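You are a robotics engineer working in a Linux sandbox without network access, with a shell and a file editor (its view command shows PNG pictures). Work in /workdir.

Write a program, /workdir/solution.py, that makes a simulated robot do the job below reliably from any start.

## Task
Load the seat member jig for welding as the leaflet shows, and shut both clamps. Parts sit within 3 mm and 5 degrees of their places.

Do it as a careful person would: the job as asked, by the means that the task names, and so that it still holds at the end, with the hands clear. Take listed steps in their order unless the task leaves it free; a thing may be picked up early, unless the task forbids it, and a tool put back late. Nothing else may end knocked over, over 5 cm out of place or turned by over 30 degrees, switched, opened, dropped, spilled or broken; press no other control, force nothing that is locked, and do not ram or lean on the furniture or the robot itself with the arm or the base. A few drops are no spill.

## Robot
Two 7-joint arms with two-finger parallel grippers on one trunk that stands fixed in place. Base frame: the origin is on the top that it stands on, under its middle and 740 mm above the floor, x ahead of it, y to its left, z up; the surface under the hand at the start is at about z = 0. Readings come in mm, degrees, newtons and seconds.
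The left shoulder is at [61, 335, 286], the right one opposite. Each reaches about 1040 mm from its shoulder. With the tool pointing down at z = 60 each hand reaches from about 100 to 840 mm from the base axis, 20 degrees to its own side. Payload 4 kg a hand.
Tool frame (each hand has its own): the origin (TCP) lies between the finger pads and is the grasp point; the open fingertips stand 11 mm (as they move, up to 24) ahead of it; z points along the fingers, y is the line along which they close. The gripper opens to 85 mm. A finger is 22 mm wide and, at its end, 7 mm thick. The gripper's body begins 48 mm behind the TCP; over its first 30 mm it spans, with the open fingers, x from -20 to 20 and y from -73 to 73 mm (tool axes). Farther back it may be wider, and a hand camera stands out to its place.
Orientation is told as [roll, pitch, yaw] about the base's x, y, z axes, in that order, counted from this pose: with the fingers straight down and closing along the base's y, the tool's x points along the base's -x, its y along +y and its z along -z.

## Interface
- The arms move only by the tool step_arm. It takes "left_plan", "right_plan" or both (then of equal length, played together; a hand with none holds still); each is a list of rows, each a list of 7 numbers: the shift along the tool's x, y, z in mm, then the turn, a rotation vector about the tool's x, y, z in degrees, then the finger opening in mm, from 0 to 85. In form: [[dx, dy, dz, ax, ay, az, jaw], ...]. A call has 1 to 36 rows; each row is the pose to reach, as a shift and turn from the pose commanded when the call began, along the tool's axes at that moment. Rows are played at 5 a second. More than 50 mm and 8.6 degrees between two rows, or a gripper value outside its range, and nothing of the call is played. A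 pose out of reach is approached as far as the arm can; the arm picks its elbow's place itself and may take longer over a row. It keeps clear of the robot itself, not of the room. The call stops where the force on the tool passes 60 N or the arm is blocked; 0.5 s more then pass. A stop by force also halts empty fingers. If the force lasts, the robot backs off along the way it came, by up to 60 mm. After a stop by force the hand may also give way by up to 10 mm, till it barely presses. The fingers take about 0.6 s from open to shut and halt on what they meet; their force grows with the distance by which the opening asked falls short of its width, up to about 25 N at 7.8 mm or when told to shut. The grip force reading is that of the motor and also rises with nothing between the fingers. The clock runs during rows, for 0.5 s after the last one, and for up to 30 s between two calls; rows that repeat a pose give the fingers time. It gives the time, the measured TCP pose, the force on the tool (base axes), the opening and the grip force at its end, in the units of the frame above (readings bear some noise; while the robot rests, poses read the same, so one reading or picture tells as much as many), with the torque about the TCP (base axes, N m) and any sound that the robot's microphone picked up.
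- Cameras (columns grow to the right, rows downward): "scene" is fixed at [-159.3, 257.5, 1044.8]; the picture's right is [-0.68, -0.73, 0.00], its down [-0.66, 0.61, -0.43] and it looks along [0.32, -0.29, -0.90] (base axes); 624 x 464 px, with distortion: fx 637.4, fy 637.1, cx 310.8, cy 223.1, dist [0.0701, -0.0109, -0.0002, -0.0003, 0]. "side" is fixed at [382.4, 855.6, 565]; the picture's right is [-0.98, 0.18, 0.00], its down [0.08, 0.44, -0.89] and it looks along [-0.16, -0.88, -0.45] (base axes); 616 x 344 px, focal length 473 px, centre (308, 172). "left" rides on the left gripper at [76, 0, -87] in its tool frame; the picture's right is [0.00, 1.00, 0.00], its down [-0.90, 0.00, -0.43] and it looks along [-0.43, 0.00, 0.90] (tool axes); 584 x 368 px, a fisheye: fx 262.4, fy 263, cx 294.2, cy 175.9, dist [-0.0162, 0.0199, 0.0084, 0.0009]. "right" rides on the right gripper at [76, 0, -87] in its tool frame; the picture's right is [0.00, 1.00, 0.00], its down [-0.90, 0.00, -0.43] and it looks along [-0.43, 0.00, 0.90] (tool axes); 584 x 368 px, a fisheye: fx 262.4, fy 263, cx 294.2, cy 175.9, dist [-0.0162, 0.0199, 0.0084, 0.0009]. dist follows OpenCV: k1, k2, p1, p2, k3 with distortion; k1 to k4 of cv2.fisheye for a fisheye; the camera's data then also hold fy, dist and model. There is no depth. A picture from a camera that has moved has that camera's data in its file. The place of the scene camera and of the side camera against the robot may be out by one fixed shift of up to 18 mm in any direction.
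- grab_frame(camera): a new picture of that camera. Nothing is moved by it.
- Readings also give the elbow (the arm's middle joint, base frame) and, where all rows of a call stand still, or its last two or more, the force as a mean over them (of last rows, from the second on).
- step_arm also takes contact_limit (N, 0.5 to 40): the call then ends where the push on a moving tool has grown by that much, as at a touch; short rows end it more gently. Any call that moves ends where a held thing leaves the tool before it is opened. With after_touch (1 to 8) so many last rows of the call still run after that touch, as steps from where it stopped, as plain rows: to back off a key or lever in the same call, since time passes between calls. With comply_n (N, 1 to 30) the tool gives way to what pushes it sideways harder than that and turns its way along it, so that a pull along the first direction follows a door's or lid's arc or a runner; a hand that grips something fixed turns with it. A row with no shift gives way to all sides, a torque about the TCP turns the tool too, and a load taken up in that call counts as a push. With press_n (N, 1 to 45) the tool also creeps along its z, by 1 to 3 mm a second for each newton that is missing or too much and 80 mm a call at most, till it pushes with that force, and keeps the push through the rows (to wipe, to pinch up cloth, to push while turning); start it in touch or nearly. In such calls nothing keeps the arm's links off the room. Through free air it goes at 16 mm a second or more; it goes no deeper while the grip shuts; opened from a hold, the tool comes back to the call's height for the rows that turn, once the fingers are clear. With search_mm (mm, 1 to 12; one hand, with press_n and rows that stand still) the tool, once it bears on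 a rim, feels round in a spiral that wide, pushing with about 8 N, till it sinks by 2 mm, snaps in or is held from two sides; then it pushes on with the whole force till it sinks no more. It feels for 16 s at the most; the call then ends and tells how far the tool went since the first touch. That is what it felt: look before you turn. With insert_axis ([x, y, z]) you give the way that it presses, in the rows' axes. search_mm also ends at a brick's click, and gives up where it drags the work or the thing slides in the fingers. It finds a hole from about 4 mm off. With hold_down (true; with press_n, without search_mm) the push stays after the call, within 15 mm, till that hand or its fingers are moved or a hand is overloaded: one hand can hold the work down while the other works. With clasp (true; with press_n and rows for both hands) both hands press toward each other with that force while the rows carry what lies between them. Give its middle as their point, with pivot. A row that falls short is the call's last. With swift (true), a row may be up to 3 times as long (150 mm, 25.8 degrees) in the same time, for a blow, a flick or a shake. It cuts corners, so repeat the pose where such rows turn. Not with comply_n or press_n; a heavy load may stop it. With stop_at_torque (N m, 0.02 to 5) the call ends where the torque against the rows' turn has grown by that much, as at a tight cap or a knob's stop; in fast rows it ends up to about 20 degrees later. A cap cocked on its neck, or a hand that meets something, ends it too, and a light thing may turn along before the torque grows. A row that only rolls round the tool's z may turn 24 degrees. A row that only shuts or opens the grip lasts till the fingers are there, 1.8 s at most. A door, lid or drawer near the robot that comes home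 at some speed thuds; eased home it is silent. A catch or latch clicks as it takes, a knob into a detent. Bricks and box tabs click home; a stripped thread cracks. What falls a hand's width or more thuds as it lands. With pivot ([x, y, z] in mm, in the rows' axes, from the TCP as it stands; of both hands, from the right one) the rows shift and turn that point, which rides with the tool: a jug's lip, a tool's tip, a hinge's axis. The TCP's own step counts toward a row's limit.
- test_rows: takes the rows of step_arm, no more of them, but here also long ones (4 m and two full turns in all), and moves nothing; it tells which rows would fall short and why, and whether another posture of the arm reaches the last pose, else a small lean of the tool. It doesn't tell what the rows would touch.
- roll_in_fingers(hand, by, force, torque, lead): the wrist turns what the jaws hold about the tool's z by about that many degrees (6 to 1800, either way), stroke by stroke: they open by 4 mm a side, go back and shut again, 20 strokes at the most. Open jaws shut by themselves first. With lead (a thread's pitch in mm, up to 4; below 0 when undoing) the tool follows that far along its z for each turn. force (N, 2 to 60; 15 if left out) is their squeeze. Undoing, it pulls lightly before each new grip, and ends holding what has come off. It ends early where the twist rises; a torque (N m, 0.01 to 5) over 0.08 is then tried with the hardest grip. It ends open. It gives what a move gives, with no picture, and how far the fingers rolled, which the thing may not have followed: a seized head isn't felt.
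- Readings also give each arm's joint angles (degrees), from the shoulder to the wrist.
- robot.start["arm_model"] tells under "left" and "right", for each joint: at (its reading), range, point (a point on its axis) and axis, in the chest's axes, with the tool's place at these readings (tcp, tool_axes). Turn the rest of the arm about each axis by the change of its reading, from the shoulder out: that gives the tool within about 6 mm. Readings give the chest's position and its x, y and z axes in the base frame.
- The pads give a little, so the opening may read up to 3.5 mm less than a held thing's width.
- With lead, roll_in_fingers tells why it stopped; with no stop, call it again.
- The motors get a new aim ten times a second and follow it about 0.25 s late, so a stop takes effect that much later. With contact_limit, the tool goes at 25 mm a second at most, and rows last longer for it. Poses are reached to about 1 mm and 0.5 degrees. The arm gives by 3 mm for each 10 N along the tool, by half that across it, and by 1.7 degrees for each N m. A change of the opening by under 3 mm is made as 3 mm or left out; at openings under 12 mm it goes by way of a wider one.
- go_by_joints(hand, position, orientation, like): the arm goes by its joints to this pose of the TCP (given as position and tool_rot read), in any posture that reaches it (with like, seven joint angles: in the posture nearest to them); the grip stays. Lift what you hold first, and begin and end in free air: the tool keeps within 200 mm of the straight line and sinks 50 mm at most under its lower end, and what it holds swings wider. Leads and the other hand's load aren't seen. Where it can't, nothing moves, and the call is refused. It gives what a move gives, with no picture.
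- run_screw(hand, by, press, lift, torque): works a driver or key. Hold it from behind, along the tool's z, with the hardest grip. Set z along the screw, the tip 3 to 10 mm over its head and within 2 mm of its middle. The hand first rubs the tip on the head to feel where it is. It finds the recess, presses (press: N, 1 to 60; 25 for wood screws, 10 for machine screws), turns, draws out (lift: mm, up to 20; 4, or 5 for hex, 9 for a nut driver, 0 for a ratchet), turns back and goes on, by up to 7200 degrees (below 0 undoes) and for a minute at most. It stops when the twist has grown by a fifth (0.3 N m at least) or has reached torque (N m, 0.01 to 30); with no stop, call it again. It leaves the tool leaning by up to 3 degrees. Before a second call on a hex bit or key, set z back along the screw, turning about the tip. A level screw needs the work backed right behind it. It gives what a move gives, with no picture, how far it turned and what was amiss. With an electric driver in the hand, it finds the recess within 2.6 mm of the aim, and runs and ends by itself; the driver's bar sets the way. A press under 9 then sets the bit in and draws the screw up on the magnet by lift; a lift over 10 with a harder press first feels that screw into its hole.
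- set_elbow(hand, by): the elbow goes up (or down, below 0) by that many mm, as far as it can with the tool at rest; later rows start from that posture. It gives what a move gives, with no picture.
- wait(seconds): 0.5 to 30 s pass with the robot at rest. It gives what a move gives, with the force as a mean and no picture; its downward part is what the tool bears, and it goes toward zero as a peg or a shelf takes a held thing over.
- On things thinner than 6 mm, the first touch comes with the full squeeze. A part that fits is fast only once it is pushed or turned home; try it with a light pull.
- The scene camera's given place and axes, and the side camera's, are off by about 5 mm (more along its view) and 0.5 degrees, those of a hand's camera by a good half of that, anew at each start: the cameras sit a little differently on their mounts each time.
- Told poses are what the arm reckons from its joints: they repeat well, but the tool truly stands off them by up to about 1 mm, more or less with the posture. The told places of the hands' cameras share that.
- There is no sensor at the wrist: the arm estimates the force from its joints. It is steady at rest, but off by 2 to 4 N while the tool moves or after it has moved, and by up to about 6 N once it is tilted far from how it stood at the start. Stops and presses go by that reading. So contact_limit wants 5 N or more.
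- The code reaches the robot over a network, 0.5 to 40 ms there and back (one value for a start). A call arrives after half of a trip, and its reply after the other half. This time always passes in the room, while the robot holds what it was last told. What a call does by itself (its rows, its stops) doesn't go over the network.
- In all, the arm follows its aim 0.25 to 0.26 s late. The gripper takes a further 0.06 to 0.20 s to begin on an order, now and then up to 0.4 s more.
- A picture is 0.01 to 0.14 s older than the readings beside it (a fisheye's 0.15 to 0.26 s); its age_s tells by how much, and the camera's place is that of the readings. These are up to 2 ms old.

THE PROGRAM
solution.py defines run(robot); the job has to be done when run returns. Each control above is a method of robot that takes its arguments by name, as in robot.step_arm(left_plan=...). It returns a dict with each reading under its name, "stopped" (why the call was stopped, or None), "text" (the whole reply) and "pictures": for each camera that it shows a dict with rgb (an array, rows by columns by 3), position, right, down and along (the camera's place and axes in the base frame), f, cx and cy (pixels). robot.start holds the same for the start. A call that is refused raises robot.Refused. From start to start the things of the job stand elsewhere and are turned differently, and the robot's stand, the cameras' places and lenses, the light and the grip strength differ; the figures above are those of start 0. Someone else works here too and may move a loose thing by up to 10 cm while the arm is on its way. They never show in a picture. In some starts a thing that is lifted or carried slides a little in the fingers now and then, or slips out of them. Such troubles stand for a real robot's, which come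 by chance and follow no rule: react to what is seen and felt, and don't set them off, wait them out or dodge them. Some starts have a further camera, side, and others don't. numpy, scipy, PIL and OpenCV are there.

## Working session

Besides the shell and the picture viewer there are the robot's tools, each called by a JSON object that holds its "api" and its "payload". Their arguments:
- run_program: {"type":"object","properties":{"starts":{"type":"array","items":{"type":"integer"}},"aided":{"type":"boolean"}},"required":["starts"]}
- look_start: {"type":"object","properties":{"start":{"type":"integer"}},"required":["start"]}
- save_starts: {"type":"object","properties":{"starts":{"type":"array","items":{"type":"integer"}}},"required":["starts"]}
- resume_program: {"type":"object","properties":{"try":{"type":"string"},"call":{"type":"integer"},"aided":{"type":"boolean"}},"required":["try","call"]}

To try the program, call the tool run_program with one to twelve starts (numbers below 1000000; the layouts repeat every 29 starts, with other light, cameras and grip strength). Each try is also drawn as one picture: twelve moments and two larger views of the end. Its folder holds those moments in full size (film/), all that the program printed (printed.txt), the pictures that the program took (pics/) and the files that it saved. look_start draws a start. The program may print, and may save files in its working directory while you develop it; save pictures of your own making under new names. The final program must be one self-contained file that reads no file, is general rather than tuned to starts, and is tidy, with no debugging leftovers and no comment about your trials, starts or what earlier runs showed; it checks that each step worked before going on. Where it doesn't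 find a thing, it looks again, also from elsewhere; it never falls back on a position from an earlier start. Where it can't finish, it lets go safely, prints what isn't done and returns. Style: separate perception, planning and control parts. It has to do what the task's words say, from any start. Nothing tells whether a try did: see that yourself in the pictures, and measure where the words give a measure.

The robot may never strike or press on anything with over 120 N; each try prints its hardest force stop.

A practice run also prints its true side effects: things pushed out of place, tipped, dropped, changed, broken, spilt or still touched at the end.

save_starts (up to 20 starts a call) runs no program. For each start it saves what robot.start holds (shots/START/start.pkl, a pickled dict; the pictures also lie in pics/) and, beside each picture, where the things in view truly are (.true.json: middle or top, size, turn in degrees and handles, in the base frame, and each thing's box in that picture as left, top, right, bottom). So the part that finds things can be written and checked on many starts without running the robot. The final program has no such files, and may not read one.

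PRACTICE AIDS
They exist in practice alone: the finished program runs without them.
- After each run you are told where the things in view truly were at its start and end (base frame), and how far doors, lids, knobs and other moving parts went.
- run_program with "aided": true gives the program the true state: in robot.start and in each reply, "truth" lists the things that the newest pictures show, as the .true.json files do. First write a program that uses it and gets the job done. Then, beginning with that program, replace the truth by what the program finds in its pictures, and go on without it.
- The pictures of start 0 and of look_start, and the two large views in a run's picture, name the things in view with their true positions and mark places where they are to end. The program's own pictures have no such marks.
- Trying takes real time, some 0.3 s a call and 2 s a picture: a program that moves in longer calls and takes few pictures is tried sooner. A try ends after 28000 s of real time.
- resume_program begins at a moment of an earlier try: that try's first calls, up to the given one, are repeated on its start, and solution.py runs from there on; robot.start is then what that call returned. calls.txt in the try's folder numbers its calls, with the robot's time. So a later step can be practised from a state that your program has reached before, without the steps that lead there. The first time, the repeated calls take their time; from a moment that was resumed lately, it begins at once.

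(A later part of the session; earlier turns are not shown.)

```bash
cd /workdir/dev; cat a_models.py
```

```text
"""Load the seat member jig as its leaflet shows, and shut both clamps.

The leaflet's steps: the channel over the four pins, a weld nut on each white
pin, the angle bracket on the pin by the red clamp with its upright toward the
middle, the bridge bracket on the pin by the yellow clamp, both clamps shut.

The file has five parts: shapes, perception, planning, control and the job.
Lengths are in mm and angles in degrees; a pose is a 4 x 4 matrix.
"""
import itertools
from dataclasses import dataclass
from functools import lru_cache

import cv2
import numpy as np
from scipy import ndimage
from scipy.spatial.transform import Rotation

HANDS = ("left", "right")


# =============================================================================
# Shapes: poses, and models of the jig, the parts and the gripper
# =============================================================================

UP = np.array([0.0, 0.0, 1.0])
FINGERS_DOWN = np.diag([-1.0, 1.0, -1.0, 1.0])


def pose(position=(0, 0, 0), rpy=(0, 0, 0)):
    result = np.eye(4)
    result[:3, :3] = Rotation.from_euler("xyz", rpy, degrees=True).as_matrix()
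    result[:3, 3] = position
    return result


def tool_pose(position, rpy):
    """The pose of a tool whose orientation is given as the robot tells it."""
    return pose(position, rpy) @ FINGERS_DOWN


def tool_rpy(tool):
    return Rotation.from_matrix((tool @ FINGERS_DOWN)[:3, :3]).as_euler("xyz", degrees=True)


def twist(values):
    """A pose from a shift and a rotation vector."""
    result = np.eye(4)
    result[:3, :3] = Rotation.from_rotvec(values[3:], degrees=True).as_matrix()
    result[:3, 3] = values[:3]
    return result


def twist_of(frame):
    return np.r_[frame[:3, 3], Rotation.from_matrix(frame[:3, :3]).as_rotvec(degrees=True)]


def inverse(frame):
    result = np.eye(4)
    result[:3, :3] = frame[:3, :3].T
    result[:3, 3] = -frame[:3, :3].T @ frame[:3, 3]
    return result


def shifted(frame, shift):
    result = frame.copy()
    result[:3, 3] += shift
    return result


def transform(frame, points):
    return np.asarray(points, float) @ frame[:3, :3].T + frame[:3, 3]


def separation(first, second):
    """The distance and the angle between two poses."""
    step = twist_of(inverse(first) @ second)
    return np.linalg.norm(step[:3]), np.linalg.norm(step[3:])


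def unit(vectors):
    return vectors / (np.linalg.norm(vectors, axis=-1, keepdims=True) + 1e-9)


def wrap(angle):
    return (angle + 180) % 360 - 180


def heading(vector):
    return np.degrees(np.arctan2(vector[1], vector[0]))


def direction(angle):
    return np.array([np.cos(np.radians(angle)), np.sin(np.radians(angle)), 0.0])


class Solid:
    """A convex body between two parallel polygons with equally many corners."""

    def __init__(self, corners):
        self.corners = corners = np.asarray(corners, float)
        n = len(corners) // 2
        faces = [(i, (i + 1) % n, i + n) for i in range(n)]
        faces += [(k, k + n // 3, k + 2 * n // 3) for k in (0, n)]
        a, b, c = corners[np.array(faces).T]
        normals = unit(np.cross(b - a, c - a))
        self.normals = normals * np.sign(np.sum((a - corners.mean(0)) * normals, 1))[:, None]
        self.offsets = np.sum(self.normals * a, 1)
        self.edges = [edge for i in range(n) for edge in (
            (i, (i + 1) % n, i, n), (i + n, (i + 1) % n + n, i, n + 1), (i, i + n, i, (i - 1) % n))]
        self.low, self.high = corners.min(0), corners.max(0)

    def moved(self, frame):
        return Solid(transform(frame, self.corners))

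    def distance(self, points):
        """A lower bound of the distance to the body; below 0 inside it."""
        return (points @ self.normals.T - self.offsets).max(1)

    def ray_entry(self, eye, points):
        """How far toward each point a ray from the eye enters the body, as a fraction."""
        rate = (points - eye) @ self.normals.T
        crossing = (self.offsets - self.normals @ eye) / np.where(rate == 0, 1e-9, rate)
        entry = np.where(rate < 0, crossing, -np.inf).max(1)
        leave = np.where(rate < 0, np.inf, crossing).min(1)
        return np.where((entry < leave) & (leave > 0), entry, np.inf)

    def edge_points(self, spacing):
        return np.vstack([np.linspace(a, b, int(np.linalg.norm(b - a) / spacing) + 2)
                          for a, b in (self.corners[list(edge[:2])] for edge in self.edges)])


def prism(polygon, axis, start, end):
    polygon = np.asarray(polygon, float)
    return Solid(np.vstack([np.insert(polygon, axis, level, 1) for level in (start, end)]))


def rectangle(x0, x1, y0, y1):
    return np.array([(x0, y0), (x1, y0), (x1, y1), (x0, y1)], float)


def box(x0, x1, y0, y1, z0, z1):
    return prism(rectangle(x0, x1, y0, y1), 2, z0, z1)


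def circle(x, radius, corners=16):
    angles = (np.arange(corners) + 0.5) * 2 * np.pi / corners
    return np.c_[x + radius * np.cos(angles), radius * np.sin(angles)]


def at_height(polygon, z):
    return np.insert(polygon, 2, z, 1)


class Shape:
    """Solids, and the rims of holes or labels on their faces, sampled along their edges."""

    def __init__(self, solids, rims=(), spacing=3.0):
        self.solids, self.rims = solids, rims
        edges = [(*solid.corners[[a, b]], *solid.normals[[f, g]], False)
                 for solid in solids for a, b, f, g in solid.edges]
        for rim, normal in rims:
            edges += [(a, b, normal, normal, True) for a, b in zip(rim, np.roll(rim, -1, 0))]
        samples = []
        for a, b, first, second, is_rim in edges:
            count = max(1, int(np.linalg.norm(b - a) / spacing))
            samples += [np.r_[a + (b - a) * (k + 0.5) / count, unit(b - a), first, second, is_rim]
                        for k in range(count)]
        samples = np.array(samples)
        self.points, self.tangents, self.first_face, self.second_face = np.split(samples[:, :12], 4, 1)
        self.is_rim = samples[:, 12] > 0
        self.corners = np.vstack([solid.corners for solid in solids])
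        self.low, self.high = self.corners.min(0), self.corners.max(0)
        self.middle = (self.low + self.high) / 2

    def ray_entry(self, eye, points):
        return np.min([solid.ray_entry(eye, points) for solid in self.solids], 0)

    def distance(self, points, within=25.0):
        """The distance from each point to the shape, where that is small."""
        result = np.full(len(points), within)
        close = np.flatnonzero(np.all((points > self.low - within) & (points < self.high + within), 1))
        for solid in self.solids:
            near = close[np.all((points[close] > solid.low - within) & (points[close] < solid.high + within), 1)]
            if len(near):
                result[near] = np.minimum(result[near], solid.distance(points[near]))
        return result

    def outline(self, eye):
        """The samples that an eye sees as an outline or a rim."""
        sight = eye - self.points
        first, second = np.sum(sight * self.first_face, 1) > 0, np.sum(sight * self.second_face, 1) > 0
        chosen = np.flatnonzero(np.where(self.is_rim, first, first != second))
        outward = unit(np.cross(self.tangents[chosen], sight[chosen]))
        faces = self.first_face[chosen] + self.second_face[chosen]
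        outward *= np.sign(np.sum(outward * faces, 1))[:, None]
        beside = self.points[chosen] + np.where(self.is_rim[chosen, None], 0.1 * faces, 0.4 * outward)
        behind = np.where(self.is_rim[chosen], 0.0, 3.0) / np.linalg.norm(sight[chosen], axis=1)
        return chosen[self.ray_entry(eye, beside) > 1 + behind]


def holes(centres, radii, bottom, top):
    """Both rims of each hole through a level face."""
    return [(at_height(circle(x, radius), z), side * UP)
            for x, radius in zip(centres, radii) for z, side in ((bottom, -1), (top, 1))]


# The jig's frame lies under its middle: x runs from the red clamp to the yellow one.
PLATE_TOP, REST_TOP, SHEET = 16.0, 35.5, 2.0
PIN_X = (-94.0, -36.0, 2.0, 72.0)
PIN_TOP = (63.0, 58.0, 58.0, 81.0)
PIN_TAPER = 8.0
PIVOT_X, PIVOT_Z = 172.0, 66.0
CLAMP_OPEN = 95.0
CLAMP_SIDES = {"red": -1, "yellow": 1}
HANDLE_START, HANDLE_END, HANDLE_RADIUS = 36.0, 94.0, 9.2
LABEL = rectangle(-75.3, 75.3, -60.3, -41.7)


def clamp_mount(side):
    """The frame of a clamp's pivot in the jig's frame; its x points away from the middle."""
    return pose((side * PIVOT_X, 0, PIVOT_Z), (0, 0, 0 if side > 0 else 180))


def build_jig():
    solids = [box(-204.7, 204.7, -64.8, 64.8, 0, PLATE_TOP)]
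    solids += [box(x - 10.7, x + 10.7, -23.8, 23.8, PLATE_TOP - 1, REST_TOP) for x in (-116, -17, 110)]
    solids += [prism(circle(x, 9), 2, PLATE_TOP, 34) for x in (PIN_X[0], PIN_X[3])]
    for x, top in zip(PIN_X, PIN_TOP):
        solids.append(prism(circle(x, 5), 2, PLATE_TOP, top - PIN_TAPER))
        solids.append(Solid(np.vstack([at_height(circle(x, 5), top - PIN_TAPER), at_height(circle(x, 1.5), top)])))
    for side in CLAMP_SIDES.values():
        solids.append(box(side * 150.6, side * 195.7, -21.7, 21.7, PLATE_TOP, 38))
        solids.append(prism([(-20, -28), (20, -28), (8, 8.5), (-8, 8.5)], 1, -9, 9).moved(clamp_mount(side)))
    return Shape(solids, [(at_height(LABEL, PLATE_TOP), UP)], spacing=4.0)


JIG = build_jig()

# A clamp's lever, shut, about its pivot: handle, stem, arm, pad and the pad's screw.
LEVER = Shape([prism(circle(0, HANDLE_RADIUS, 8), 2, HANDLE_START, HANDLE_END),
               box(-7, 7, -4, 4, 0, HANDLE_START), box(-64, 6, -5.6, 5.6, -6, 6),
               prism(circle(-56, 6.5, 8), 2, -25, -15), prism(circle(-56, 3, 8), 2, -15, 16)])


def lever_pose(jig, side, angle):
    return jig @ clamp_mount(side) @ pose(rpy=(0, angle, 0))


@dataclass(frozen=True)
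class Grip:
    """Two opposite faces by which a part can be held: their axis, and the box between them."""
    axis: int
    low: tuple
    high: tuple
    penalty: float = 0.0

    @property
    def width(self):
        return self.high[self.axis] - self.low[self.axis]


@dataclass(frozen=True, eq=False)
class Kind:
    """A kind of part. It looks the same after a turn by period; lies lists how it can rest."""
    name: str
    shape: Shape
    period: int
    grips: tuple
    lies: tuple
    golden: bool = False

    def resting(self, lie, x, y, yaw, level=0.0):
        """Its pose when it rests in this way with its middle over (x, y)."""
        turned = pose(rpy=(0, 0, yaw)) @ pose(rpy=lie)
        middle = transform(turned, self.shape.middle)
        return shifted(turned, (x - middle[0], y - middle[1], level - transform(turned, self.shape.corners)[:, 2].min()))

    def twins(self, frame):
        return [frame @ pose(rpy=(0, 0, turn)) for turn in range(0, 360, self.period)]


UPRIGHT = (0, 0, 0)

CHANNEL = Kind(
    "channel",
    Shape([box(-130, 130, -29, 29, 0, SHEET), box(-130, 130, 27, 29, 0, 15), box(-130, 130, -29, -27, 0, 15)],
          holes(PIN_X, (5.25, 6.25, 6.25, 5.25), 0, SHEET)),
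    360, tuple(Grip(1, (x - 20, -29, 0), (x + 20, 29, 16), abs(x) / 8) for x in (0, -20, 20)),
    (UPRIGHT, (180, 0, 0), (90, 0, 0), (-90, 0, 0)))

NUT = Kind(
    "weld nut",
    Shape([box(-9.4, 9.4, -9.4, 9.4, 0, 10)], holes((0,), (5.8,), 0, 10), spacing=1.5),
    90, tuple(Grip(axis, (-9.5, -9.5, 0), (9.5, 9.5, 10)) for axis in (0, 1)),
    (UPRIGHT, (90, 0, 0)))

ANGLE_HOLE = 4.4
ANGLE = Kind(
    "angle bracket",
    Shape([box(-29, 29, -25.4, 25.4, 0, SHEET),
           prism([(-25.4, 0), (25.4, 0), (25.4, 25), (12, 41.5), (-12, 41.5), (-25.4, 25)], 0, 27, 29)],
          holes((ANGLE_HOLE,), (5.3,), 0, SHEET), spacing=2.0),
    360, (Grip(0, (27, -20, 17), (29, 20, 42)), Grip(1, (8, -25.5, 0), (40, 25.5, 25), 4.0)),
    (UPRIGHT, (0, 90, 0), (90, 0, 0), (-90, 0, 0), (0, -144.5, 0)))

BRIDGE = Kind(
    "bridge bracket",
    Shape([box(-23, 23, -25.4, 25.4, 23, 25)]
          + [box(side * 21, side * 23, -25.4, 25.4, 0, 25) for side in (-1, 1)]
          + [box(side * 21, side * 48.2, -25.4, 25.4, 0, SHEET) for side in (-1, 1)],
          holes((0,), (5.3,), 23, 25), spacing=2.0),
    180, (Grip(0, (-23, -25, 3), (23, 25, 25)), Grip(1, (-23, -25.5, 13), (23, 25.5, 25), 4.0)),
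    (UPRIGHT, (180, 0, 0), (90, 0, 0)), golden=True)

CHANNEL_FLOOR = REST_TOP + SHEET


@dataclass(frozen=True, eq=False)
class Seat:
    """A part's place in the jig's frame, and how far above it the part is clear of its pins."""
    name: str
    kind: Kind
    place: np.ndarray
    entry: float


SEATS = (
    Seat("the channel", CHANNEL, pose((0, 0, REST_TOP)), PIN_TOP[3] - REST_TOP),
    Seat("the first weld nut", NUT, pose((PIN_X[1], 0, CHANNEL_FLOOR)), PIN_TOP[1] - CHANNEL_FLOOR),
    Seat("the second weld nut", NUT, pose((PIN_X[2], 0, CHANNEL_FLOOR)), PIN_TOP[2] - CHANNEL_FLOOR),
    Seat("the angle bracket", ANGLE, pose((PIN_X[0] - ANGLE_HOLE, 0, CHANNEL_FLOOR)), PIN_TOP[0] - CHANNEL_FLOOR),
    Seat("the bridge bracket", BRIDGE, pose((PIN_X[3], 0, CHANNEL_FLOOR)), PIN_TOP[3] - CHANNEL_FLOOR - 23))

JAW_OPEN = 85.0
PAD_HALF_WIDTH, PAD_LENGTH = 11.0, 37.5


def fingertip_reach(opening):
    """How far the fingertips stand ahead of the TCP; they swing forward as they shut."""
    return float(np.interp(opening, (0, 20, 32, 45, 60, 72, 85), (24.0, 24.2, 23.6, 22.1, 19.2, 15.7, 10.9)))


@lru_cache(maxsize=None)
def gripper_solids(opening):
    """The gripper in the tool's frame, as pairs of a solid and the clearance that it should keep."""
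    tip, inner = fingertip_reach(opening), opening / 2
    elbow_y, elbow_z = np.interp(opening, (0, 45, 85), (62, 67, 70)), np.interp(opening, (0, 45, 85), (-60, -73, -86))
    solids = [(box(-20, 20, -42, 42, -102, -48), 4.0), (box(-54, -30, -20, 20, -122, -81), 6.0),
              (box(62, 102, -18, 18, -118, -80), 6.0), (box(30, 84, -48, 48, -175, -145), 8.0),
              (prism(circle(0, 45, 8), 2, -310, -100), 8.0)]
    for side in (-1, 1):
        link = np.array([(inner + 2, tip - 39), (inner + 14, tip - 38), (inner + 31, tip - 44),
                         (elbow_y, elbow_z), (38, -95), (min(inner + 2, 15), -75)])
        solids += [(box(-11, 11, side * inner, side * (inner + 7.5), tip - PAD_LENGTH, tip), 1.0),
                   (box(-8, 8, side * (inner + 7), side * (inner + 12.5), tip - 39, tip - 9), 0.5),
                   (prism(link * (side, 1), 0, -18, 18), 3.0)]
    return solids


@lru_cache(maxsize=None)
def gripper_shape(opening):
    return Shape([solid for solid, _ in gripper_solids(opening)], spacing=50.0)
```

```bash
cd /workdir/dev; cat b1_views.py b3_room.py
```

```text
# =============================================================================
# Perception: pictures, fitting shapes to their edges, finding things
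# =============================================================================

class View:
    """One picture, with its camera's geometry. mounts holds each camera's correction."""

    def __init__(self, camera, picture, mounts, tool=None, opening=JAW_OPEN):
        self.camera, self.mounts, self.tool = camera, mounts, tool
        self.gripper = None if tool is None else gripper_shape(round(opening))
        self.rgb = np.asarray(picture["rgb"], np.float32)
        self.lens = {key: picture.get(key) for key in ("f", "fy", "cx", "cy", "dist", "model")}
        self.told = np.eye(4)
        axes = np.column_stack([picture["right"], picture["down"], picture["along"]])
        self.told[:3, :3] = Rotation.from_matrix(axes).as_matrix()
        self.told[:3, 3] = picture["position"]
        self.tones = np.sqrt(self.rgb * 255 + 800)
        self.usable = self._usable_pixels()
        self.bare = self._bare_table()

    @property
    def frame(self):
        return self.told @ twist(self.mounts.get(self.camera, np.zeros(6)))

    @property
    def eye(self):
        return self.frame[:3, 3]

    def project(self, points):
        """Pixel coordinates of points in the base frame; far outside for what is out of sight."""
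        x, y, z = np.moveaxis(transform(inverse(self.frame), points), -1, 0)
        lens, k = self.lens, self.lens["dist"]
        if lens["model"] == "fisheye":
            radius = np.hypot(x, y) + 1e-9
            angle = np.minimum(np.arctan2(radius, z), 1.5)
            scale = angle * np.polyval([k[3], k[2], k[1], k[0], 1], angle ** 2) / radius
            a, b = x * scale, y * scale
        else:
            depth = np.maximum(z, np.hypot(x, y) / 1.5 + 1e-9)
            a, b = x / depth, y / depth
            if k is not None:
                r2 = a * a + b * b
                scale = np.polyval([k[4], k[1], k[0], 1], r2)
                a, b = (a * scale + 2 * k[2] * a * b + k[3] * (r2 + 2 * a * a),
                        b * scale + k[2] * (r2 + 2 * b * b) + 2 * k[3] * a * b)
        return np.stack([lens["f"] * a + lens["cx"], (lens["fy"] or lens["f"]) * b + lens["cy"]], -1)

    def pixel_size(self, point):
        """How many mm one pixel spans at this point."""
        return np.linalg.norm(point - self.eye) / self.lens["f"]

    def sees(self, points):
        return sample(self.usable, self.project(points)) > 0.5

    def _usable_pixels(self):
        """1 inside the lens's circle and beside the hand's own fingers."""
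        usable = np.zeros(self.rgb.shape[:2], np.uint8)
        usable[2:-2, 2:-2] = 1
        if self.lens["model"] == "fisheye":
            rows, columns = np.indices(usable.shape)
            usable[np.hypot(columns - self.lens["cx"], rows - self.lens["cy"]) > 1.06 * self.lens["f"]] = 0
        if self.gripper is not None:
            margin = 2 if self.camera in self.mounts else 20
            for solid in self.gripper.solids:
                if solid.high[2] > -50:
                    pixels = self.project(transform(self.tool, solid.edge_points(10)))
                    hull = cv2.convexHull(np.round(pixels).astype(np.int32))
                    cv2.fillConvexPoly(usable, hull, 0)
                    cv2.polylines(usable, [hull], True, 0, 2 * margin)
        return usable.astype(np.float32)

    def _bare_table(self):
        """From 0 on things to 1 on the bare green table top."""
        logs = np.log(cv2.GaussianBlur(self.rgb, (0, 0), 0.6) + 20)
        red, green, blue = np.moveaxis(logs, -1, 0)
        greenness = np.minimum(green - red, green - blue + 0.15)
        like_table = (greenness > 0.15) & (green - blue < 0.33) & (green - blue > 0.05) & (self.usable > 0)
        level = np.median(greenness[like_table]) if like_table.sum() > 500 else 0.33
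        return np.clip((greenness - level + 0.16) / 0.14 + 0.5, 0, 1).astype(np.float32)


def sample(image, pixels, smooth=cv2.INTER_LINEAR):
    """The image's values at these pixel coordinates; 0 outside of it."""
    flat = np.reshape(pixels, (-1, 2)).astype(np.float32)
    padded = np.pad(flat, ((0, 512 - len(flat) % 512), (0, 0))).reshape(-1, 512, 2)
    values = cv2.remap(image, padded, None, smooth)
    return values.reshape(-1, *image.shape[2:])[:len(flat)].reshape(*np.shape(pixels)[:-1], *image.shape[2:])


def level_grid(corner, size, step, z=0.0):
    """Points of a level grid; its first index runs along y and its second along x."""
    x, y = np.meshgrid(corner[0] + step * np.arange(size[0]), corner[1] + step * np.arange(size[1]))
    return np.stack([x, y, np.full_like(x, z, float)], -1)


@dataclass
class Edges:
    """A shape's outline in one view, and the picture's edges that were found beside it."""
    view: View
    points: np.ndarray
    normals: np.ndarray
    found: np.ndarray
    weights: np.ndarray
    is_rim: np.ndarray

    def misses(self, frame):
        return np.sum((self.found - self.view.project(transform(frame, self.points))) * self.normals, 1)


def find_edges(view, shape, frame, reach, hiders=()):
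    """Look for the picture's edges up to reach pixels beside the shape's outline."""
    eye = view.eye
    chosen = shape.outline(transform(inverse(frame), eye))
    points = transform(frame, shape.points[chosen])
    visible = view.sees(points)
    for other, other_frame in hiders:
        back = inverse(other_frame)
        visible &= other.ray_entry(transform(back, eye), transform(back, points + 2 * unit(eye - points))) > 1
    chosen, points = chosen[visible], points[visible]
    pixels = view.project(points)
    along = unit(view.project(points + 0.5 * shape.tangents[chosen] @ frame[:3, :3].T) - pixels)
    normals = np.c_[-along[:, 1], along[:, 0]]
    steps = np.arange(-reach - 1, reach + 1.01, 0.25)
    lines = pixels[:, None] + normals[:, None] * steps[:, None]
    profile = np.mean([sample(view.tones, lines + k * along[:, None], cv2.INTER_CUBIC) for k in (-1, 0, 1)], 0)
    contrast = np.linalg.norm(profile[:, 6:] - profile[:, :-6], axis=2)
    before, here, after, steps = contrast[:, :-2], contrast[:, 1:-1], contrast[:, 2:], steps[4:-4]
    merit = np.where((here > before) & (here >= after), here * np.exp(-(steps / reach) ** 2), 0)
    best = np.arange(len(merit)), merit.argmax(1)
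    bend = np.minimum(before[best] - 2 * here[best] + after[best], -1e-6)
    offsets = steps[best[1]] + np.clip(0.125 * (before[best] - after[best]) / bend, -0.25, 0.25)
    weights = np.where(merit[best] > 0, np.clip((here[best] - 4) / 8, 0, 1), 0)
    return Edges(view, shape.points[chosen], normals, pixels + normals * offsets[:, None], weights,
                 shape.is_rim[chosen])


def twist_rates(edges, frame, about):
    """How fast each outline point crosses its edge as the shape shifts and turns in the frame about."""
    points = transform(frame, edges.points)
    pixels = edges.view.project(points)
    rates = np.column_stack([np.sum((edges.view.project(points + 0.1 * axis) - pixels) * edges.normals, 1) / 0.1
                             for axis in about[:3, :3].T])
    return np.hstack([rates, np.radians(np.cross(transform(inverse(about), points), rates))])


ON_TABLE = np.array([20.0, 20.0, 1e-3, 1e-3, 1e-3, 20.0])
MOUNT_DOUBT = np.array([4.0, 4.0, 4.0, 0.35, 0.35, 0.35])
EDGE_DOUBT = 2.0


def fit_shape(views, shape, frame, reaches, doubt=ON_TABLE, axes=None, hiders=(), calibrate=()):
    """Move the shape till its outline lies on the pictures' edges.

    doubt tells how far it may shift along and turn about the frame axes (by default
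    the base's axes at its middle). The mounts of the cameras named in calibrate are
    fitted along with it.
    """
    axes = pose(transform(frame, shape.middle)) if axes is None else axes
    mounts = views[0].mounts
    placed = lambda values: axes @ twist(values[:6]) @ inverse(axes) @ frame
    values = np.concatenate([np.zeros(6)] + [mounts.get(camera, np.zeros(6)) for camera in calibrate])
    stiffness = (EDGE_DOUBT / np.concatenate(
        [doubt] + [MOUNT_DOUBT * (1 if camera in HANDS else 2.5) for camera in calibrate])) ** 2
    for reach in reaches:
        now, blocks = placed(values), []
        for view in views:
            edges = find_edges(view, shape, now, reach, hiders)
            rates = np.zeros((len(edges.points), len(values)))
            rates[:, :6] = twist_rates(edges, now, axes)
            if view.camera in calibrate:
                first = 6 + 6 * calibrate.index(view.camera)
                rates[:, first:first + 6] = -twist_rates(edges, now, view.frame)
            blocks.append((rates, edges.misses(now), edges.weights))
        rates, misses, weights = (np.concatenate(column) for column in zip(*blocks))
        step = np.zeros(len(values))
        for spread in reach * np.array([1.0, 0.6, 0.4, 0.3, 0.25, 0.25]):
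            robust = weights / (1 + ((misses - rates @ step) / spread) ** 2)
            step = np.linalg.solve(rates.T @ (rates * robust[:, None]) + np.diag(stiffness),
                                   rates.T @ (robust * misses) - stiffness * values)
        values = values + step
        for index, camera in enumerate(calibrate):
            mounts[camera] = values[6 + 6 * index:12 + 6 * index]
    return placed(values)


def edge_support(views, shape, frame, hiders=()):
    """The share of the shape's visible outline and rims that lies on the pictures' edges."""
    found = [find_edges(view, shape, frame, 2.5, hiders) for view in views]
    hits = np.concatenate([edges.weights * np.exp(-(edges.misses(frame) / 1.1) ** 2) for edges in found])
    is_rim = np.concatenate([edges.is_rim for edges in found])
    if len(hits) < 12:
        return 0.0
    return float(np.mean([hits[group].mean() for group in (is_rim, ~is_rim) if group.sum() >= 6]))


def spot_jig(views):
    """The jig's rough pose, from its blue plate and its yellow label and blocks; None if unseen."""
    step, corner, half = 5.0, (-300.0, -1000.0), 45
    grid = level_grid(corner, (280, 400), step, PLATE_TOP)
    blue, yellow, weight = (np.zeros(grid.shape[:2], np.float32) for _ in range(3))
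    for view in views:
        pixels = view.project(grid)
        red_, green_, blue_ = np.moveaxis(np.log(sample(view.rgb, pixels) + 20), -1, 0)
        seen = sample(view.usable, pixels)
        blue += seen * ((blue_ - red_ > 0.3) & (blue_ - green_ > 0.15))
        yellow += seen * ((red_ - blue_ > 0.6) & (green_ - blue_ > 0.45))
        weight += seen
    blue, yellow = blue / np.maximum(weight, 1), yellow / np.maximum(weight, 1)
    best = (0.0, None)
    around = level_grid((-half * step,) * 2, (2 * half + 1,) * 2, step)
    for yaw in range(0, 360, 3):
        x, y, _ = np.moveaxis(transform(pose(rpy=(0, 0, -yaw)), around), -1, 0)
        plate, rim = (abs(x) < 205) & (abs(y) < 65), (abs(x) < 220) & (abs(y) < 80)
        label = (abs(x) < 75) & (abs(y + 51) < 9)
        blocks = (abs(abs(x) - PIVOT_X) < 23) & (abs(y) < 22)
        mean = lambda mask: (mask / mask.sum()).astype(np.float32)
        score = (cv2.filter2D(blue, -1, mean(plate & ~label & ~blocks) - mean(rim & ~plate))
                 + cv2.filter2D(yellow, -1, 0.5 * mean(label) + 0.3 * mean(blocks) - 0.8 * mean(plate)))
        if score.max() > best[0]:
            x, y, _ = grid[np.unravel_index(score.argmax(), score.shape)]
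            best = (score.max(), pose((x, y, 0), (0, 0, yaw)))
    return best[1] if best[0] > 0.4 else None


class Room:
    """How high things may stand over each cell of the table, carved out of the pictures.

    Where a camera sees bare table, the whole ray is free. What no ray has freed counts
    as taken, up to the height above which nothing on the table reaches.
    """
    STEP, CEILING = 5.0, 280.0
    CORNER, SIZE = np.array([-250.0, -850.0]), (260, 350)

    def __init__(self):
        self.cells = level_grid(self.CORNER, self.SIZE, self.STEP)
        self.heights = np.full(self.cells.shape[:2], self.CEILING)
        self._field = None

    def carve(self, view):
        free = cv2.erode(((view.bare > 0.85) * view.usable).astype(np.float32), np.ones((2, 2)))
        for z in np.arange(0, min(self.CEILING, view.eye[2] - 40), 10.0):
            taken = self.heights > z
            seen = sample(free, view.project(self.cells[taken] + z * UP)) > 0.9
            self.heights[taken] = np.where(seen, z, self.heights[taken])
        self._field = None

    def hand_over(self, shape, frame, margin):
        """Free the cells under a thing that is known by its shape from now on."""
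        outline = (transform(frame, shape.corners)[:, :2] - self.CORNER) / self.STEP
        covered = np.zeros(self.heights.shape, np.uint8)
        cv2.fillConvexPoly(covered, cv2.convexHull(np.round(outline).astype(np.int32)), 1)
        self.heights[ndimage.distance_transform_edt(covered == 0) * self.STEP <= margin] = 0
        self._field = None

    def distance(self, points):
        """From each point to the nearest thing that is known only by its height."""
        if self._field is None:
            heights = ndimage.grey_opening(self.heights, size=3)
            levels = np.arange(0, self.CEILING + 60, self.STEP)
            free = levels[:, None, None] >= heights
            self._field = (ndimage.distance_transform_edt(free) * self.STEP - self.STEP / 2).astype(np.float32)
        index = np.c_[points[:, 2], points[:, 1] - self.CORNER[1], points[:, 0] - self.CORNER[0]] / self.STEP
        return ndimage.map_coordinates(self._field, index.T, order=1, mode="nearest")
```

```bash
cd /workdir/dev; cat c1_routes.py d_control.py e_survey.py util.py
```

```text
# =============================================================================
# Planning: reach, clearance, routes, viewpoints and grasps
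# =============================================================================
# A stance is a tool's position and orientation as six numbers. Its yaw isn't wrapped,
# so it also tells how far the wrist is wound. A path is an array of stances.

def tools_along(path):
    tools = np.tile(np.eye(4), (len(path), 1, 1))
    tools[:, :3, :3] = Rotation.from_euler("xyz", path[:, 3:], degrees=True).as_matrix()
    tools[:, :3, 3] = path[:, :3]
    return tools @ FINGERS_DOWN


def subdivide(path, mm, degrees):
    """The same path in steps of at most this length and angle."""
    pieces = [path[:1]]
    for a, b in zip(path, path[1:]):
        count = max(np.linalg.norm(b[:3] - a[:3]) / mm, np.linalg.norm(b[3:] - a[3:]) / degrees)
        pieces.append(np.linspace(a, b, int(np.ceil(count)) + 1)[1:])
    return np.vstack(pieces)


class Reach:
    """An arm's proportions, and what it reaches with its elbow up."""

    def __init__(self, start, hand):
        model = start["arm_model"][hand]
        points = np.array(start["chest position"]) + np.array(model["point"]) @ np.array(start["chest axes"])
        self.shoulder = np.r_[points[0, :2], points[1, 2]]
        self.upper_arm = np.linalg.norm(points[3] - points[1])
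        self.forearm = np.linalg.norm(points[5] - points[3])
        self.hand_length = np.linalg.norm(np.subtract(model["tcp"], model["point"][5]))
        self.roll_sense = np.sign(np.array(model["axis"][6]) @ np.array(model["tool_axes"][2]))
        self.outward = np.sign(self.shoulder[1])

    def stance(self, tool, wrist_angle=0.0):
        """The tool's stance with the wrist's last joint as near as can be to wrist_angle."""
        wrist = tool[:3, 3] - self.hand_length * tool[:3, 2]
        natural = heading(wrist - self.shoulder) + 180 - self.roll_sense * wrist_angle
        roll, pitch, yaw = tool_rpy(tool)
        return np.r_[tool[:3, 3], roll, pitch, natural + wrap(yaw - natural)]

    def posture(self, tools):
        """For each tool pose: the elbow, the wrist, how far it is wound, and the degrees to spare."""
        along = tools[:, :3, 2]
        wrist = tools[:, :3, 3] - self.hand_length * along
        span = np.linalg.norm(wrist - self.shoulder, axis=1)
        toward = unit(wrist - self.shoulder)
        sideways = unit(np.cross(UP, toward))
        foot = (span ** 2 + self.upper_arm ** 2 - self.forearm ** 2) / (2 * span)
        rise = np.sqrt(np.maximum(self.upper_arm ** 2 - foot ** 2, 0))
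        elbow = self.shoulder + foot[:, None] * toward + rise[:, None] * np.cross(toward, sideways)
        lower = unit(wrist - elbow)
        angle = lambda a, b: np.degrees(np.arccos(np.clip(np.sum(a * b, 1), -1, 1)))
        bend, flex = angle(unit(elbow - self.shoulder), lower), angle(lower, along)
        hinge = unit(np.cross(lower, along))
        hinge *= np.where(np.sum(hinge * sideways, 1) < 0, -1, 1)[:, None]
        ahead = -tools[:, :3, 0]
        wound = np.degrees(np.arctan2(np.sum(ahead * hinge, 1), -np.sum(ahead * np.cross(along, hinge), 1)))
        spare = np.min([143 - bend, bend - 15, 112 - flex, flex - 8, 163 - abs(wound)], 0)
        return elbow, wrist, wound, np.where(span < self.upper_arm + self.forearm, spare, -90)

    def spare(self, *tools):
        return self.posture(np.array(tools))[3].min()

    def can_follow(self, path):
        """Whether the whole path is in reach, apart from a beginning that leads into it."""
        _, _, wound, spare = self.posture(tools_along(subdivide(path, 20, 6)))
        first = np.argmax(spare > 0)
        return bool(np.all(spare[first:] > 0) and np.all(abs(np.diff(wound[first:])) < 30))

    def parked(self):
        """Where the hand waits, off to its own side, while the other one works."""
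        azimuth = 70 * self.outward
        return tool_pose(np.r_[self.shoulder[:2], 380] + 330 * direction(azimuth), (0, 0, azimuth + 180))


@lru_cache(maxsize=None)
def gripper_points(opening):
    """Points on the gripper, and the clearance that each should keep."""
    points, margins = [], []
    for solid, margin in gripper_solids(opening):
        spacing = 4.0 if margin <= 1 else 2.2 * margin
        lower, upper = np.split(solid.corners, 2)
        middle = Solid(np.vstack([lower + (upper - lower) * k for k in (0.33, 0.67)]))
        points.append(np.vstack([solid.edge_points(spacing), middle.edge_points(2 * spacing)]))
        margins.append(np.full(len(points[-1]), margin))
    points, unique = np.unique(np.vstack(points).round(1), axis=0, return_index=True)
    return points, np.concatenate(margins)[unique]


@dataclass
class Load:
    """A held part, and its pose in the tool's frame."""
    kind: Kind
    held: np.ndarray


class Space:
    """The room and the things known by their shapes, for telling how clear a hand stays."""

    def __init__(self, room, things):
        self.room, self.things = room, things

    def distance(self, points):
        result = self.room.distance(points) - 3
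        for shape, frame in self.things:
            result = np.minimum(result, shape.distance(transform(inverse(frame), points)))
        return result

    def hand_clearance(self, tools, opening):
        points, margins = gripper_points(round(opening))
        placed = np.vstack([transform(tool, points) for tool in tools])
        return float((np.minimum(self.distance(placed), placed[:, 2]) - np.tile(margins, len(tools))).min())

    def load_clearance(self, tools, load):
        points = transform(load.held, load.kind.shape.points[::2])
        return float(self.distance(np.vstack([transform(tool, points) for tool in tools])).min())

    def in_sight(self, eye, point):
        """Whether nothing stands between an eye and a point."""
        ray = np.linspace(point + 25 * unit(eye - point), eye, 50)
        return self.distance(ray).min() > 0


def swing(reach, start, goal):
    """A path from one stance to another that goes round the arm's own shoulder."""
    path = np.linspace(start, goal, 7)
    ends = np.array([start[:2], goal[:2]]) - reach.shoulder[:2]
    azimuths = np.radians(np.linspace(heading(ends[0]), heading(ends[1]), len(path)))
    radii = np.linspace(*np.linalg.norm(ends, axis=1), len(path))
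    path[:, :2] = reach.shoulder[:2] + radii[:, None] * np.c_[np.cos(azimuths), np.sin(azimuths)]
    return path


def routes(reach, space, start, goal, opening, load=None, hubs=()):
    """Clear ways from one stance to another, the plainest first; each is a list of paths."""
    def raised(stance, z):
        return np.r_[stance[:2], max(z, stance[2]), stance[3:]]

    def candidates():
        if load is None:
            yield [np.array([start, goal])]
        for z in (max(start[2], goal[2]), 110, 150, 200) + ((260, 330) if load is None else ()):
            if z >= max(start[2], goal[2]):
                a, b = raised(start, z), raised(goal, z)
                crossings = [[np.array([a, b])], [swing(reach, a, b)]]
                for hub, stance in itertools.product(hubs, ((a + b) / 2, a, b)):
                    middle = np.r_[hub[:2], z, stance[3:]]
                    crossings.append([np.array([a, middle]), np.array([middle, b])])
                for crossing in crossings:
                    yield [np.array([start, a]), *crossing, np.array([b, goal])]

    def clearance(path):
        tools = tools_along(subdivide(path, 15, 6))
        carried = np.inf if load is None else space.load_clearance(tools, load) - 10
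        return min(space.hand_clearance(tools, opening) - 3, carried)

    needed = min(0.0, clearance(start[None]), clearance(goal[None])) - 1
    for legs in candidates():
        legs = [leg for leg in legs if np.ptp(leg, axis=0).max() > 0.01] or [np.array([start, goal])]
        if reach.can_follow(np.vstack(legs)) and all(clearance(leg) >= needed for leg in legs):
            yield legs


def viewpoints(reach, space, point, distance, now, facing=None, avoid=()):
    """Tool poses from which the hand's camera sees a point from about this far, the handiest first.

    facing asks for a yaw or its opposite; avoid lists eyes that have had their look.
    """
    options = []
    for yaw, tilt, stretch in itertools.product(range(0, 360, 15), (0, -15, 15, -30, 30), (1.0, 1.25, 1.6)):
        tool = tool_pose((0, 0, 0), (0, tilt, yaw))
        tool[:3, 3] = point - tool[:3, :3] @ (45 - 0.15 * stretch * distance, 0, stretch * distance - 87)
        eye = transform(tool, (76, 0, -87))
        cost = abs(tilt) / 10 + 6 * (stretch - 1) + abs(reach.stance(tool)[5] - now[5]) / 120
        if facing is not None:
            cost += abs(wrap(2 * (yaw - facing))) / 20
        cost += sum(8 * np.exp(-(np.linalg.norm(eye - other) / 110) ** 2) for other in avoid)
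        options.append((cost, tool, eye))
    spare = reach.posture(np.array([tool for _, tool, _ in options]))[3]
    for cost, tool, eye in sorted(itertools.compress(options, spare > 4), key=lambda option: option[0]):
        if space.hand_clearance([tool], JAW_OPEN) > 8 and (space.in_sight(eye, point) or tool[2, 3] > Room.CEILING):
            yield tool


# =============================================================================
# Control: moving the arms and working the grippers
# =============================================================================

class Setback(Exception):
    """A step didn't work out; the job may try it again."""


class Body:
    """The robot: its latest readings, its cameras and its two arms."""

    def __init__(self, robot):
        self.robot, self.readings = robot, robot.start
        self.mounts = {}
        self.arms = {hand: Arm(self, hand) for hand in HANDS}

    def call(self, control, **arguments):
        """Use a control that moves or waits; returns why it was stopped, if it was."""
        try:
            self.readings = getattr(self.robot, control)(**arguments)
        except self.robot.Refused as refusal:
            raise Setback(f"{control} was refused: {refusal}") from refusal
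        return self.readings["stopped"]

    def view(self, camera, picture=None):
        if picture is None:
            picture = self.robot.grab_frame(camera=camera)["pictures"][camera]
        if camera in HANDS:
            return View(camera, picture, self.mounts, self.arms[camera].tool, self.arms[camera].width)
        return View(camera, picture, self.mounts)


class Arm:
    """One arm with its gripper. aim is the pose that it was last told to take."""

    MAX_ROWS = 36

    def __init__(self, body, hand):
        self.body, self.hand = body, hand
        self.reach = Reach(body.readings, hand)
        self.aim = self.tool
        self.opening = float(np.clip(self.width, 0, JAW_OPEN))

    def _read(self, name):
        return np.array(self.body.readings[f"{self.hand}_{name}"], float)

    @property
    def tool(self):
        return tool_pose(self._read("position"), self._read("tool_rot"))

    @property
    def stance(self):
        return self.reach.stance(self.aim, self._read("joint angles")[6])

    @property
    def width(self):
        return float(self._read("gripper_width"))

    @property
    def force(self):
        return self._read("ft_force")

    def _rows(self, tools):
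        """Rows that lead through these poses, with turns that run on past half a circle."""
        rows, last = [], np.zeros(3)
        for tool in tools:
            row = twist_of(inverse(self.aim) @ tool)
            other_way = row[3:] - 360 * unit(row[3:])
            last = min((row[3:], other_way), key=lambda turn: np.linalg.norm(turn - last))
            rows.append([round(float(value), 3) for value in (*row[:3], *last, self.opening)])
        return {f"{self.hand}_plan": rows}

    def _play(self, tools, **options):
        stopped = self.body.call("step_arm", **self._rows(tools), **options)
        distance, angle = separation(tools[-1], self.tool)
        if stopped or distance > 5 or angle > 2.5:
            self.aim = self.tool
            return stopped or "the arm fell short"
        lag = twist_of(inverse(tools[-1]) @ self.tool)
        self.aim = tools[-1] @ twist(lag * (0.0 if options else 0.25))
        return None

    def would_reach(self, paths):
        """Ask the robot whether it can follow these paths, one after the other."""
        path = subdivide(np.vstack(paths), 400, 45)[1:]
        path = path[np.unique(np.linspace(0, len(path) - 1, self.MAX_ROWS).round().astype(int))]
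        try:
            return "every row is in reach" in self.body.robot.test_rows(**self._rows(tools_along(path)))["text"]
        except self.body.robot.Refused:
            return False

    def follow(self, path, pace=40.0, **options):
        """Go along a path at up to pace mm a row, easing in and out; returns why it stopped, if it did."""
        fine = subdivide(path, pace / 8, min(7.0, 1.5 + pace / 6) / 8)
        marks = [0]
        while marks[-1] < len(fine) - 1:
            left = len(fine) - 1 - marks[-1]
            marks.append(marks[-1] + min(8, 2 + marks[-1], 2 + left // 3, left))
        tools = list(tools_along(fine[marks[1:] or marks]))
        while tools:
            count = next((k for k, tool in enumerate(tools) if separation(self.aim, tool)[1] > 160), len(tools))
            count = min(count, self.MAX_ROWS)
            stopped = self._play(tools[:count], **options)
            if stopped:
                return stopped
            tools = tools[count:]
        return None

    def line_to(self, tool, pace=40.0, **options):
        start = self.stance
        goal = np.r_[tool[:3, 3], start[3:] + wrap(tool_rpy(tool) - start[3:])]
        return self.follow(np.array([start, goal]), pace, **options)

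    def travel(self, legs, pace=40.0):
        for leg in legs:
            stopped = self.follow(leg, pace)
            if stopped:
                raise Setback(f"the {self.hand} hand was stopped on its way: {stopped}")

    def set_jaws(self, opening):
        self.opening = float(np.clip(opening, 0, JAW_OPEN))
        self._play([self.aim] * 2)

    def settle(self):
        self.body.call("wait", seconds=0.5)

    def raise_elbow(self):
        """Bring the elbow back up where it has drifted to one side."""
        highest = self.reach.posture(self.tool[None])[0][0]
        elbow = self._read("elbow")
        if np.linalg.norm(highest - elbow) > 70:
            self.body.call("set_elbow", hand=self.hand, by=float(highest[2] - elbow[2] + 5))
            self.aim = self.tool


import pickle, time
def run(robot):
    T0=time.time()
    body=Body(robot); room=Room(); log=[]
    def snap(c,tag,pic=None):
        r=robot.start if pic else robot.grab_frame(camera=c)
        v=body.view(c,r['pictures'][c]); log.append(dict(cam=c,tag=tag,pic=r['pictures'][c],tool=v.tool,truth=r.get('truth'))); return v
    views=[snap(c,'start',True) for c in('scene','left','right')]
    jig=spot_jig(views); lev=lambda:[(LEVER,lever_pose(jig,k,95)) for k in(-1,1)]
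    jig=fit_shape(views,JIG,jig,(10,8,6,4,3,2),hiders=lev(),calibrate=('scene','left','right'))
    space=lambda:Space(room,[(JIG,jig)]+lev())
    def go(arm,tool):
        for legs in itertools.islice(routes(arm.reach,space(),arm.stance,arm.reach.stance(tool),85),2):
            t=time.time();ok=arm.would_reach(legs)
            if ok:
                arm.travel(legs); q=arm._read('joint angles'); arm.raise_elbow()
                print(arm.hand,np.round(arm.stance),q,arm._read('joint angles')[2],np.round(arm.reach.posture(arm.tool[None])[2]),round(time.time()-T0),body.readings['t']); return True
            print('no',np.round(arm.reach.stance(tool)),round(time.time()-t,1))
        return False
    for arm in body.arms.values():
        arm.line_to(shifted(arm.aim,UP*max(0,340-arm.aim[2,3])))
    parked=set()
    def use(h):
        o=body.arms[HANDS[1-HANDS.index(h)]]
        if o.hand not in parked: print('park',go(o,o.reach.parked())); parked.add(o.hand)
        parked.discard(h); return body.arms[h]
    pts=[transform(jig,(u,v,0)) for u,v in((-270,20),(-270,-180),(0,-200),(220,-180),(220,10),(-30,-20))]
    near=lambda p:min(HANDS,key=lambda h:np.linalg.norm((body.arms[h].reach.shoulder-p)[:2]))
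    for h in HANDS:
        mine=[p for p in pts if near(p)==h]
        if not mine: continue
        arm=use(h); new=[]
        for p in mine:
            for tool in itertools.islice(viewpoints(arm.reach,space(),p,410,arm.stance,heading(jig[:3,1])),12):
                if go(arm,tool): arm.settle(); new.append(snap(h,'survey')); break
        views+=new
        jig=fit_shape(views,JIG,jig,(5,3,2),hiders=lev(),calibrate=('scene','left','right'))
        for v in views: room.carve(v)
        room.hand_over(JIG,jig,15)
        for s,f in lev(): room.hand_over(s,f,15)
        for u in sorted(range(-180,181,30),key=abs):
            p=transform(jig,(u,0,200)); az=heading(p-arm.reach.shoulder)
            tools=[tool_pose(p+20*direction(az+r),(0,0,az+r)) for r in(70,180,290)]
            if arm.reach.spare(*tools)>8: break
        tools.sort(key=lambda t:abs(arm.reach.stance(t)[5]-arm.stance[5]))
        for tool in tools:
            if go(arm,tool): arm.settle(); views.append(snap(h,'calib'))
        jig=fit_shape(views,JIG,jig,(4,3,2,2),hiders=lev(),calibrate=('scene','left','right'))
        print(np.round(twist_of(jig),2),np.round(body.mounts[h],2))
    use(HANDS[1-HANDS.index(h)]); snap('scene','parked')
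    pickle.dump(log,open('log.pkl','wb'))
import pickle,cv2,numpy as np,json,glob
def project(p,X):
    X=np.asarray(X,float); d=X-np.asarray(p['position'])
    x=d@np.asarray(p['right']);y=d@np.asarray(p['down']);z=d@np.asarray(p['along'])
    m=p.get('model');k=p.get('dist');fy=p.get('fy',p['f'])
    if m=='fisheye':
        r=np.hypot(x,y)+1e-9;t=np.arctan2(r,z);t2=t*t
        s=t*(1+t2*(k[0]+t2*(k[1]+t2*(k[2]+t2*k[3]))))/r;a=x*s;b=y*s
    else:
        z=np.maximum(z,1e-3);a=x/z;b=y/z
        if m=='radial':
            r2=a*a+b*b;s=1+r2*(k[0]+r2*(k[1]+r2*k[4]))
            a,b=a*s+2*k[2]*a*b+k[3]*(r2+2*a*a),b*s+k[2]*(r2+2*b*b)+2*k[3]*a*b
    return np.stack([p['f']*a+p['cx'],fy*b+p['cy']],-1)
def warp(p,o,u,v,w,h,res):
    a,b=np.meshgrid((np.arange(int(w/res))+.5)*res-w/2,(np.arange(int(h/res))+.5)*res-h/2)
    X=np.array(o,float)+a[...,None]*np.array(u,float)+b[...,None]*np.array(v,float)
    uv=project(p,X).astype(np.float32)
    return cv2.remap(np.ascontiguousarray(p['rgb'][:,:,::-1]),uv[...,0],uv[...,1],cv2.INTER_CUBIC)
def truth(s):
    th={}
    for f in sorted(glob.glob(f'/workdir/shots/{s}/pics/*.true.json')):
        for t in json.load(open(f))['things']: th[(t['name'],tuple(t['centre']))]=t
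    return list(th.values())
def start(s): return pickle.load(open(f'/workdir/shots/{s}/start.pkl','rb'))
def tile(ims,n):
    H=max(i.shape[0] for i in ims);W=max(i.shape[1] for i in ims)
    ims=[np.pad(i,((0,H-i.shape[0]),(0,W-i.shape[1]),(0,0))) for i in ims]
    while len(ims)%n: ims.append(ims[0]*0)
    return np.vstack([np.hstack(ims[i:i+n]) for i in range(0,len(ims),n)])
def grid(im,w,h,res,x0=0,y0=0,step=10,flip=True):
    im=im.copy();ov=im.copy()
    for x in np.arange(np.ceil((x0-w/2)/step)*step,x0+w/2,step):
        c=int(round((x-x0+w/2)/res-.5));cv2.line(ov,(c,0),(c,im.shape[0]),(255,255,255),1)
        if x%(2*step)==0: cv2.putText(im,str(int(x)),(c-12,12),0,.4,(0,255,255),1);cv2.putText(ov,str(int(x)),(c-12,12),0,.4,(0,255,255),1)
    for y in np.arange(np.ceil((y0-h/2)/step)*step,y0+h/2,step):
        r=int(round((h/2-(y-y0))/res-.5));cv2.line(ov,(0,r),(im.shape[1],r),(255,255,255),1)
        if y%(2*step)==0: cv2.putText(im,str(int(y)),(0,r+4),0,.4,(0,255,255),1);cv2.putText(ov,str(int(y)),(0,r+4),0,.4,(0,255,255),1)
    return cv2.addWeighted(im,.8,ov,.2,0)
def gam(im,g=.65): return (255*(im/255.)**g).astype(np.uint8)
```

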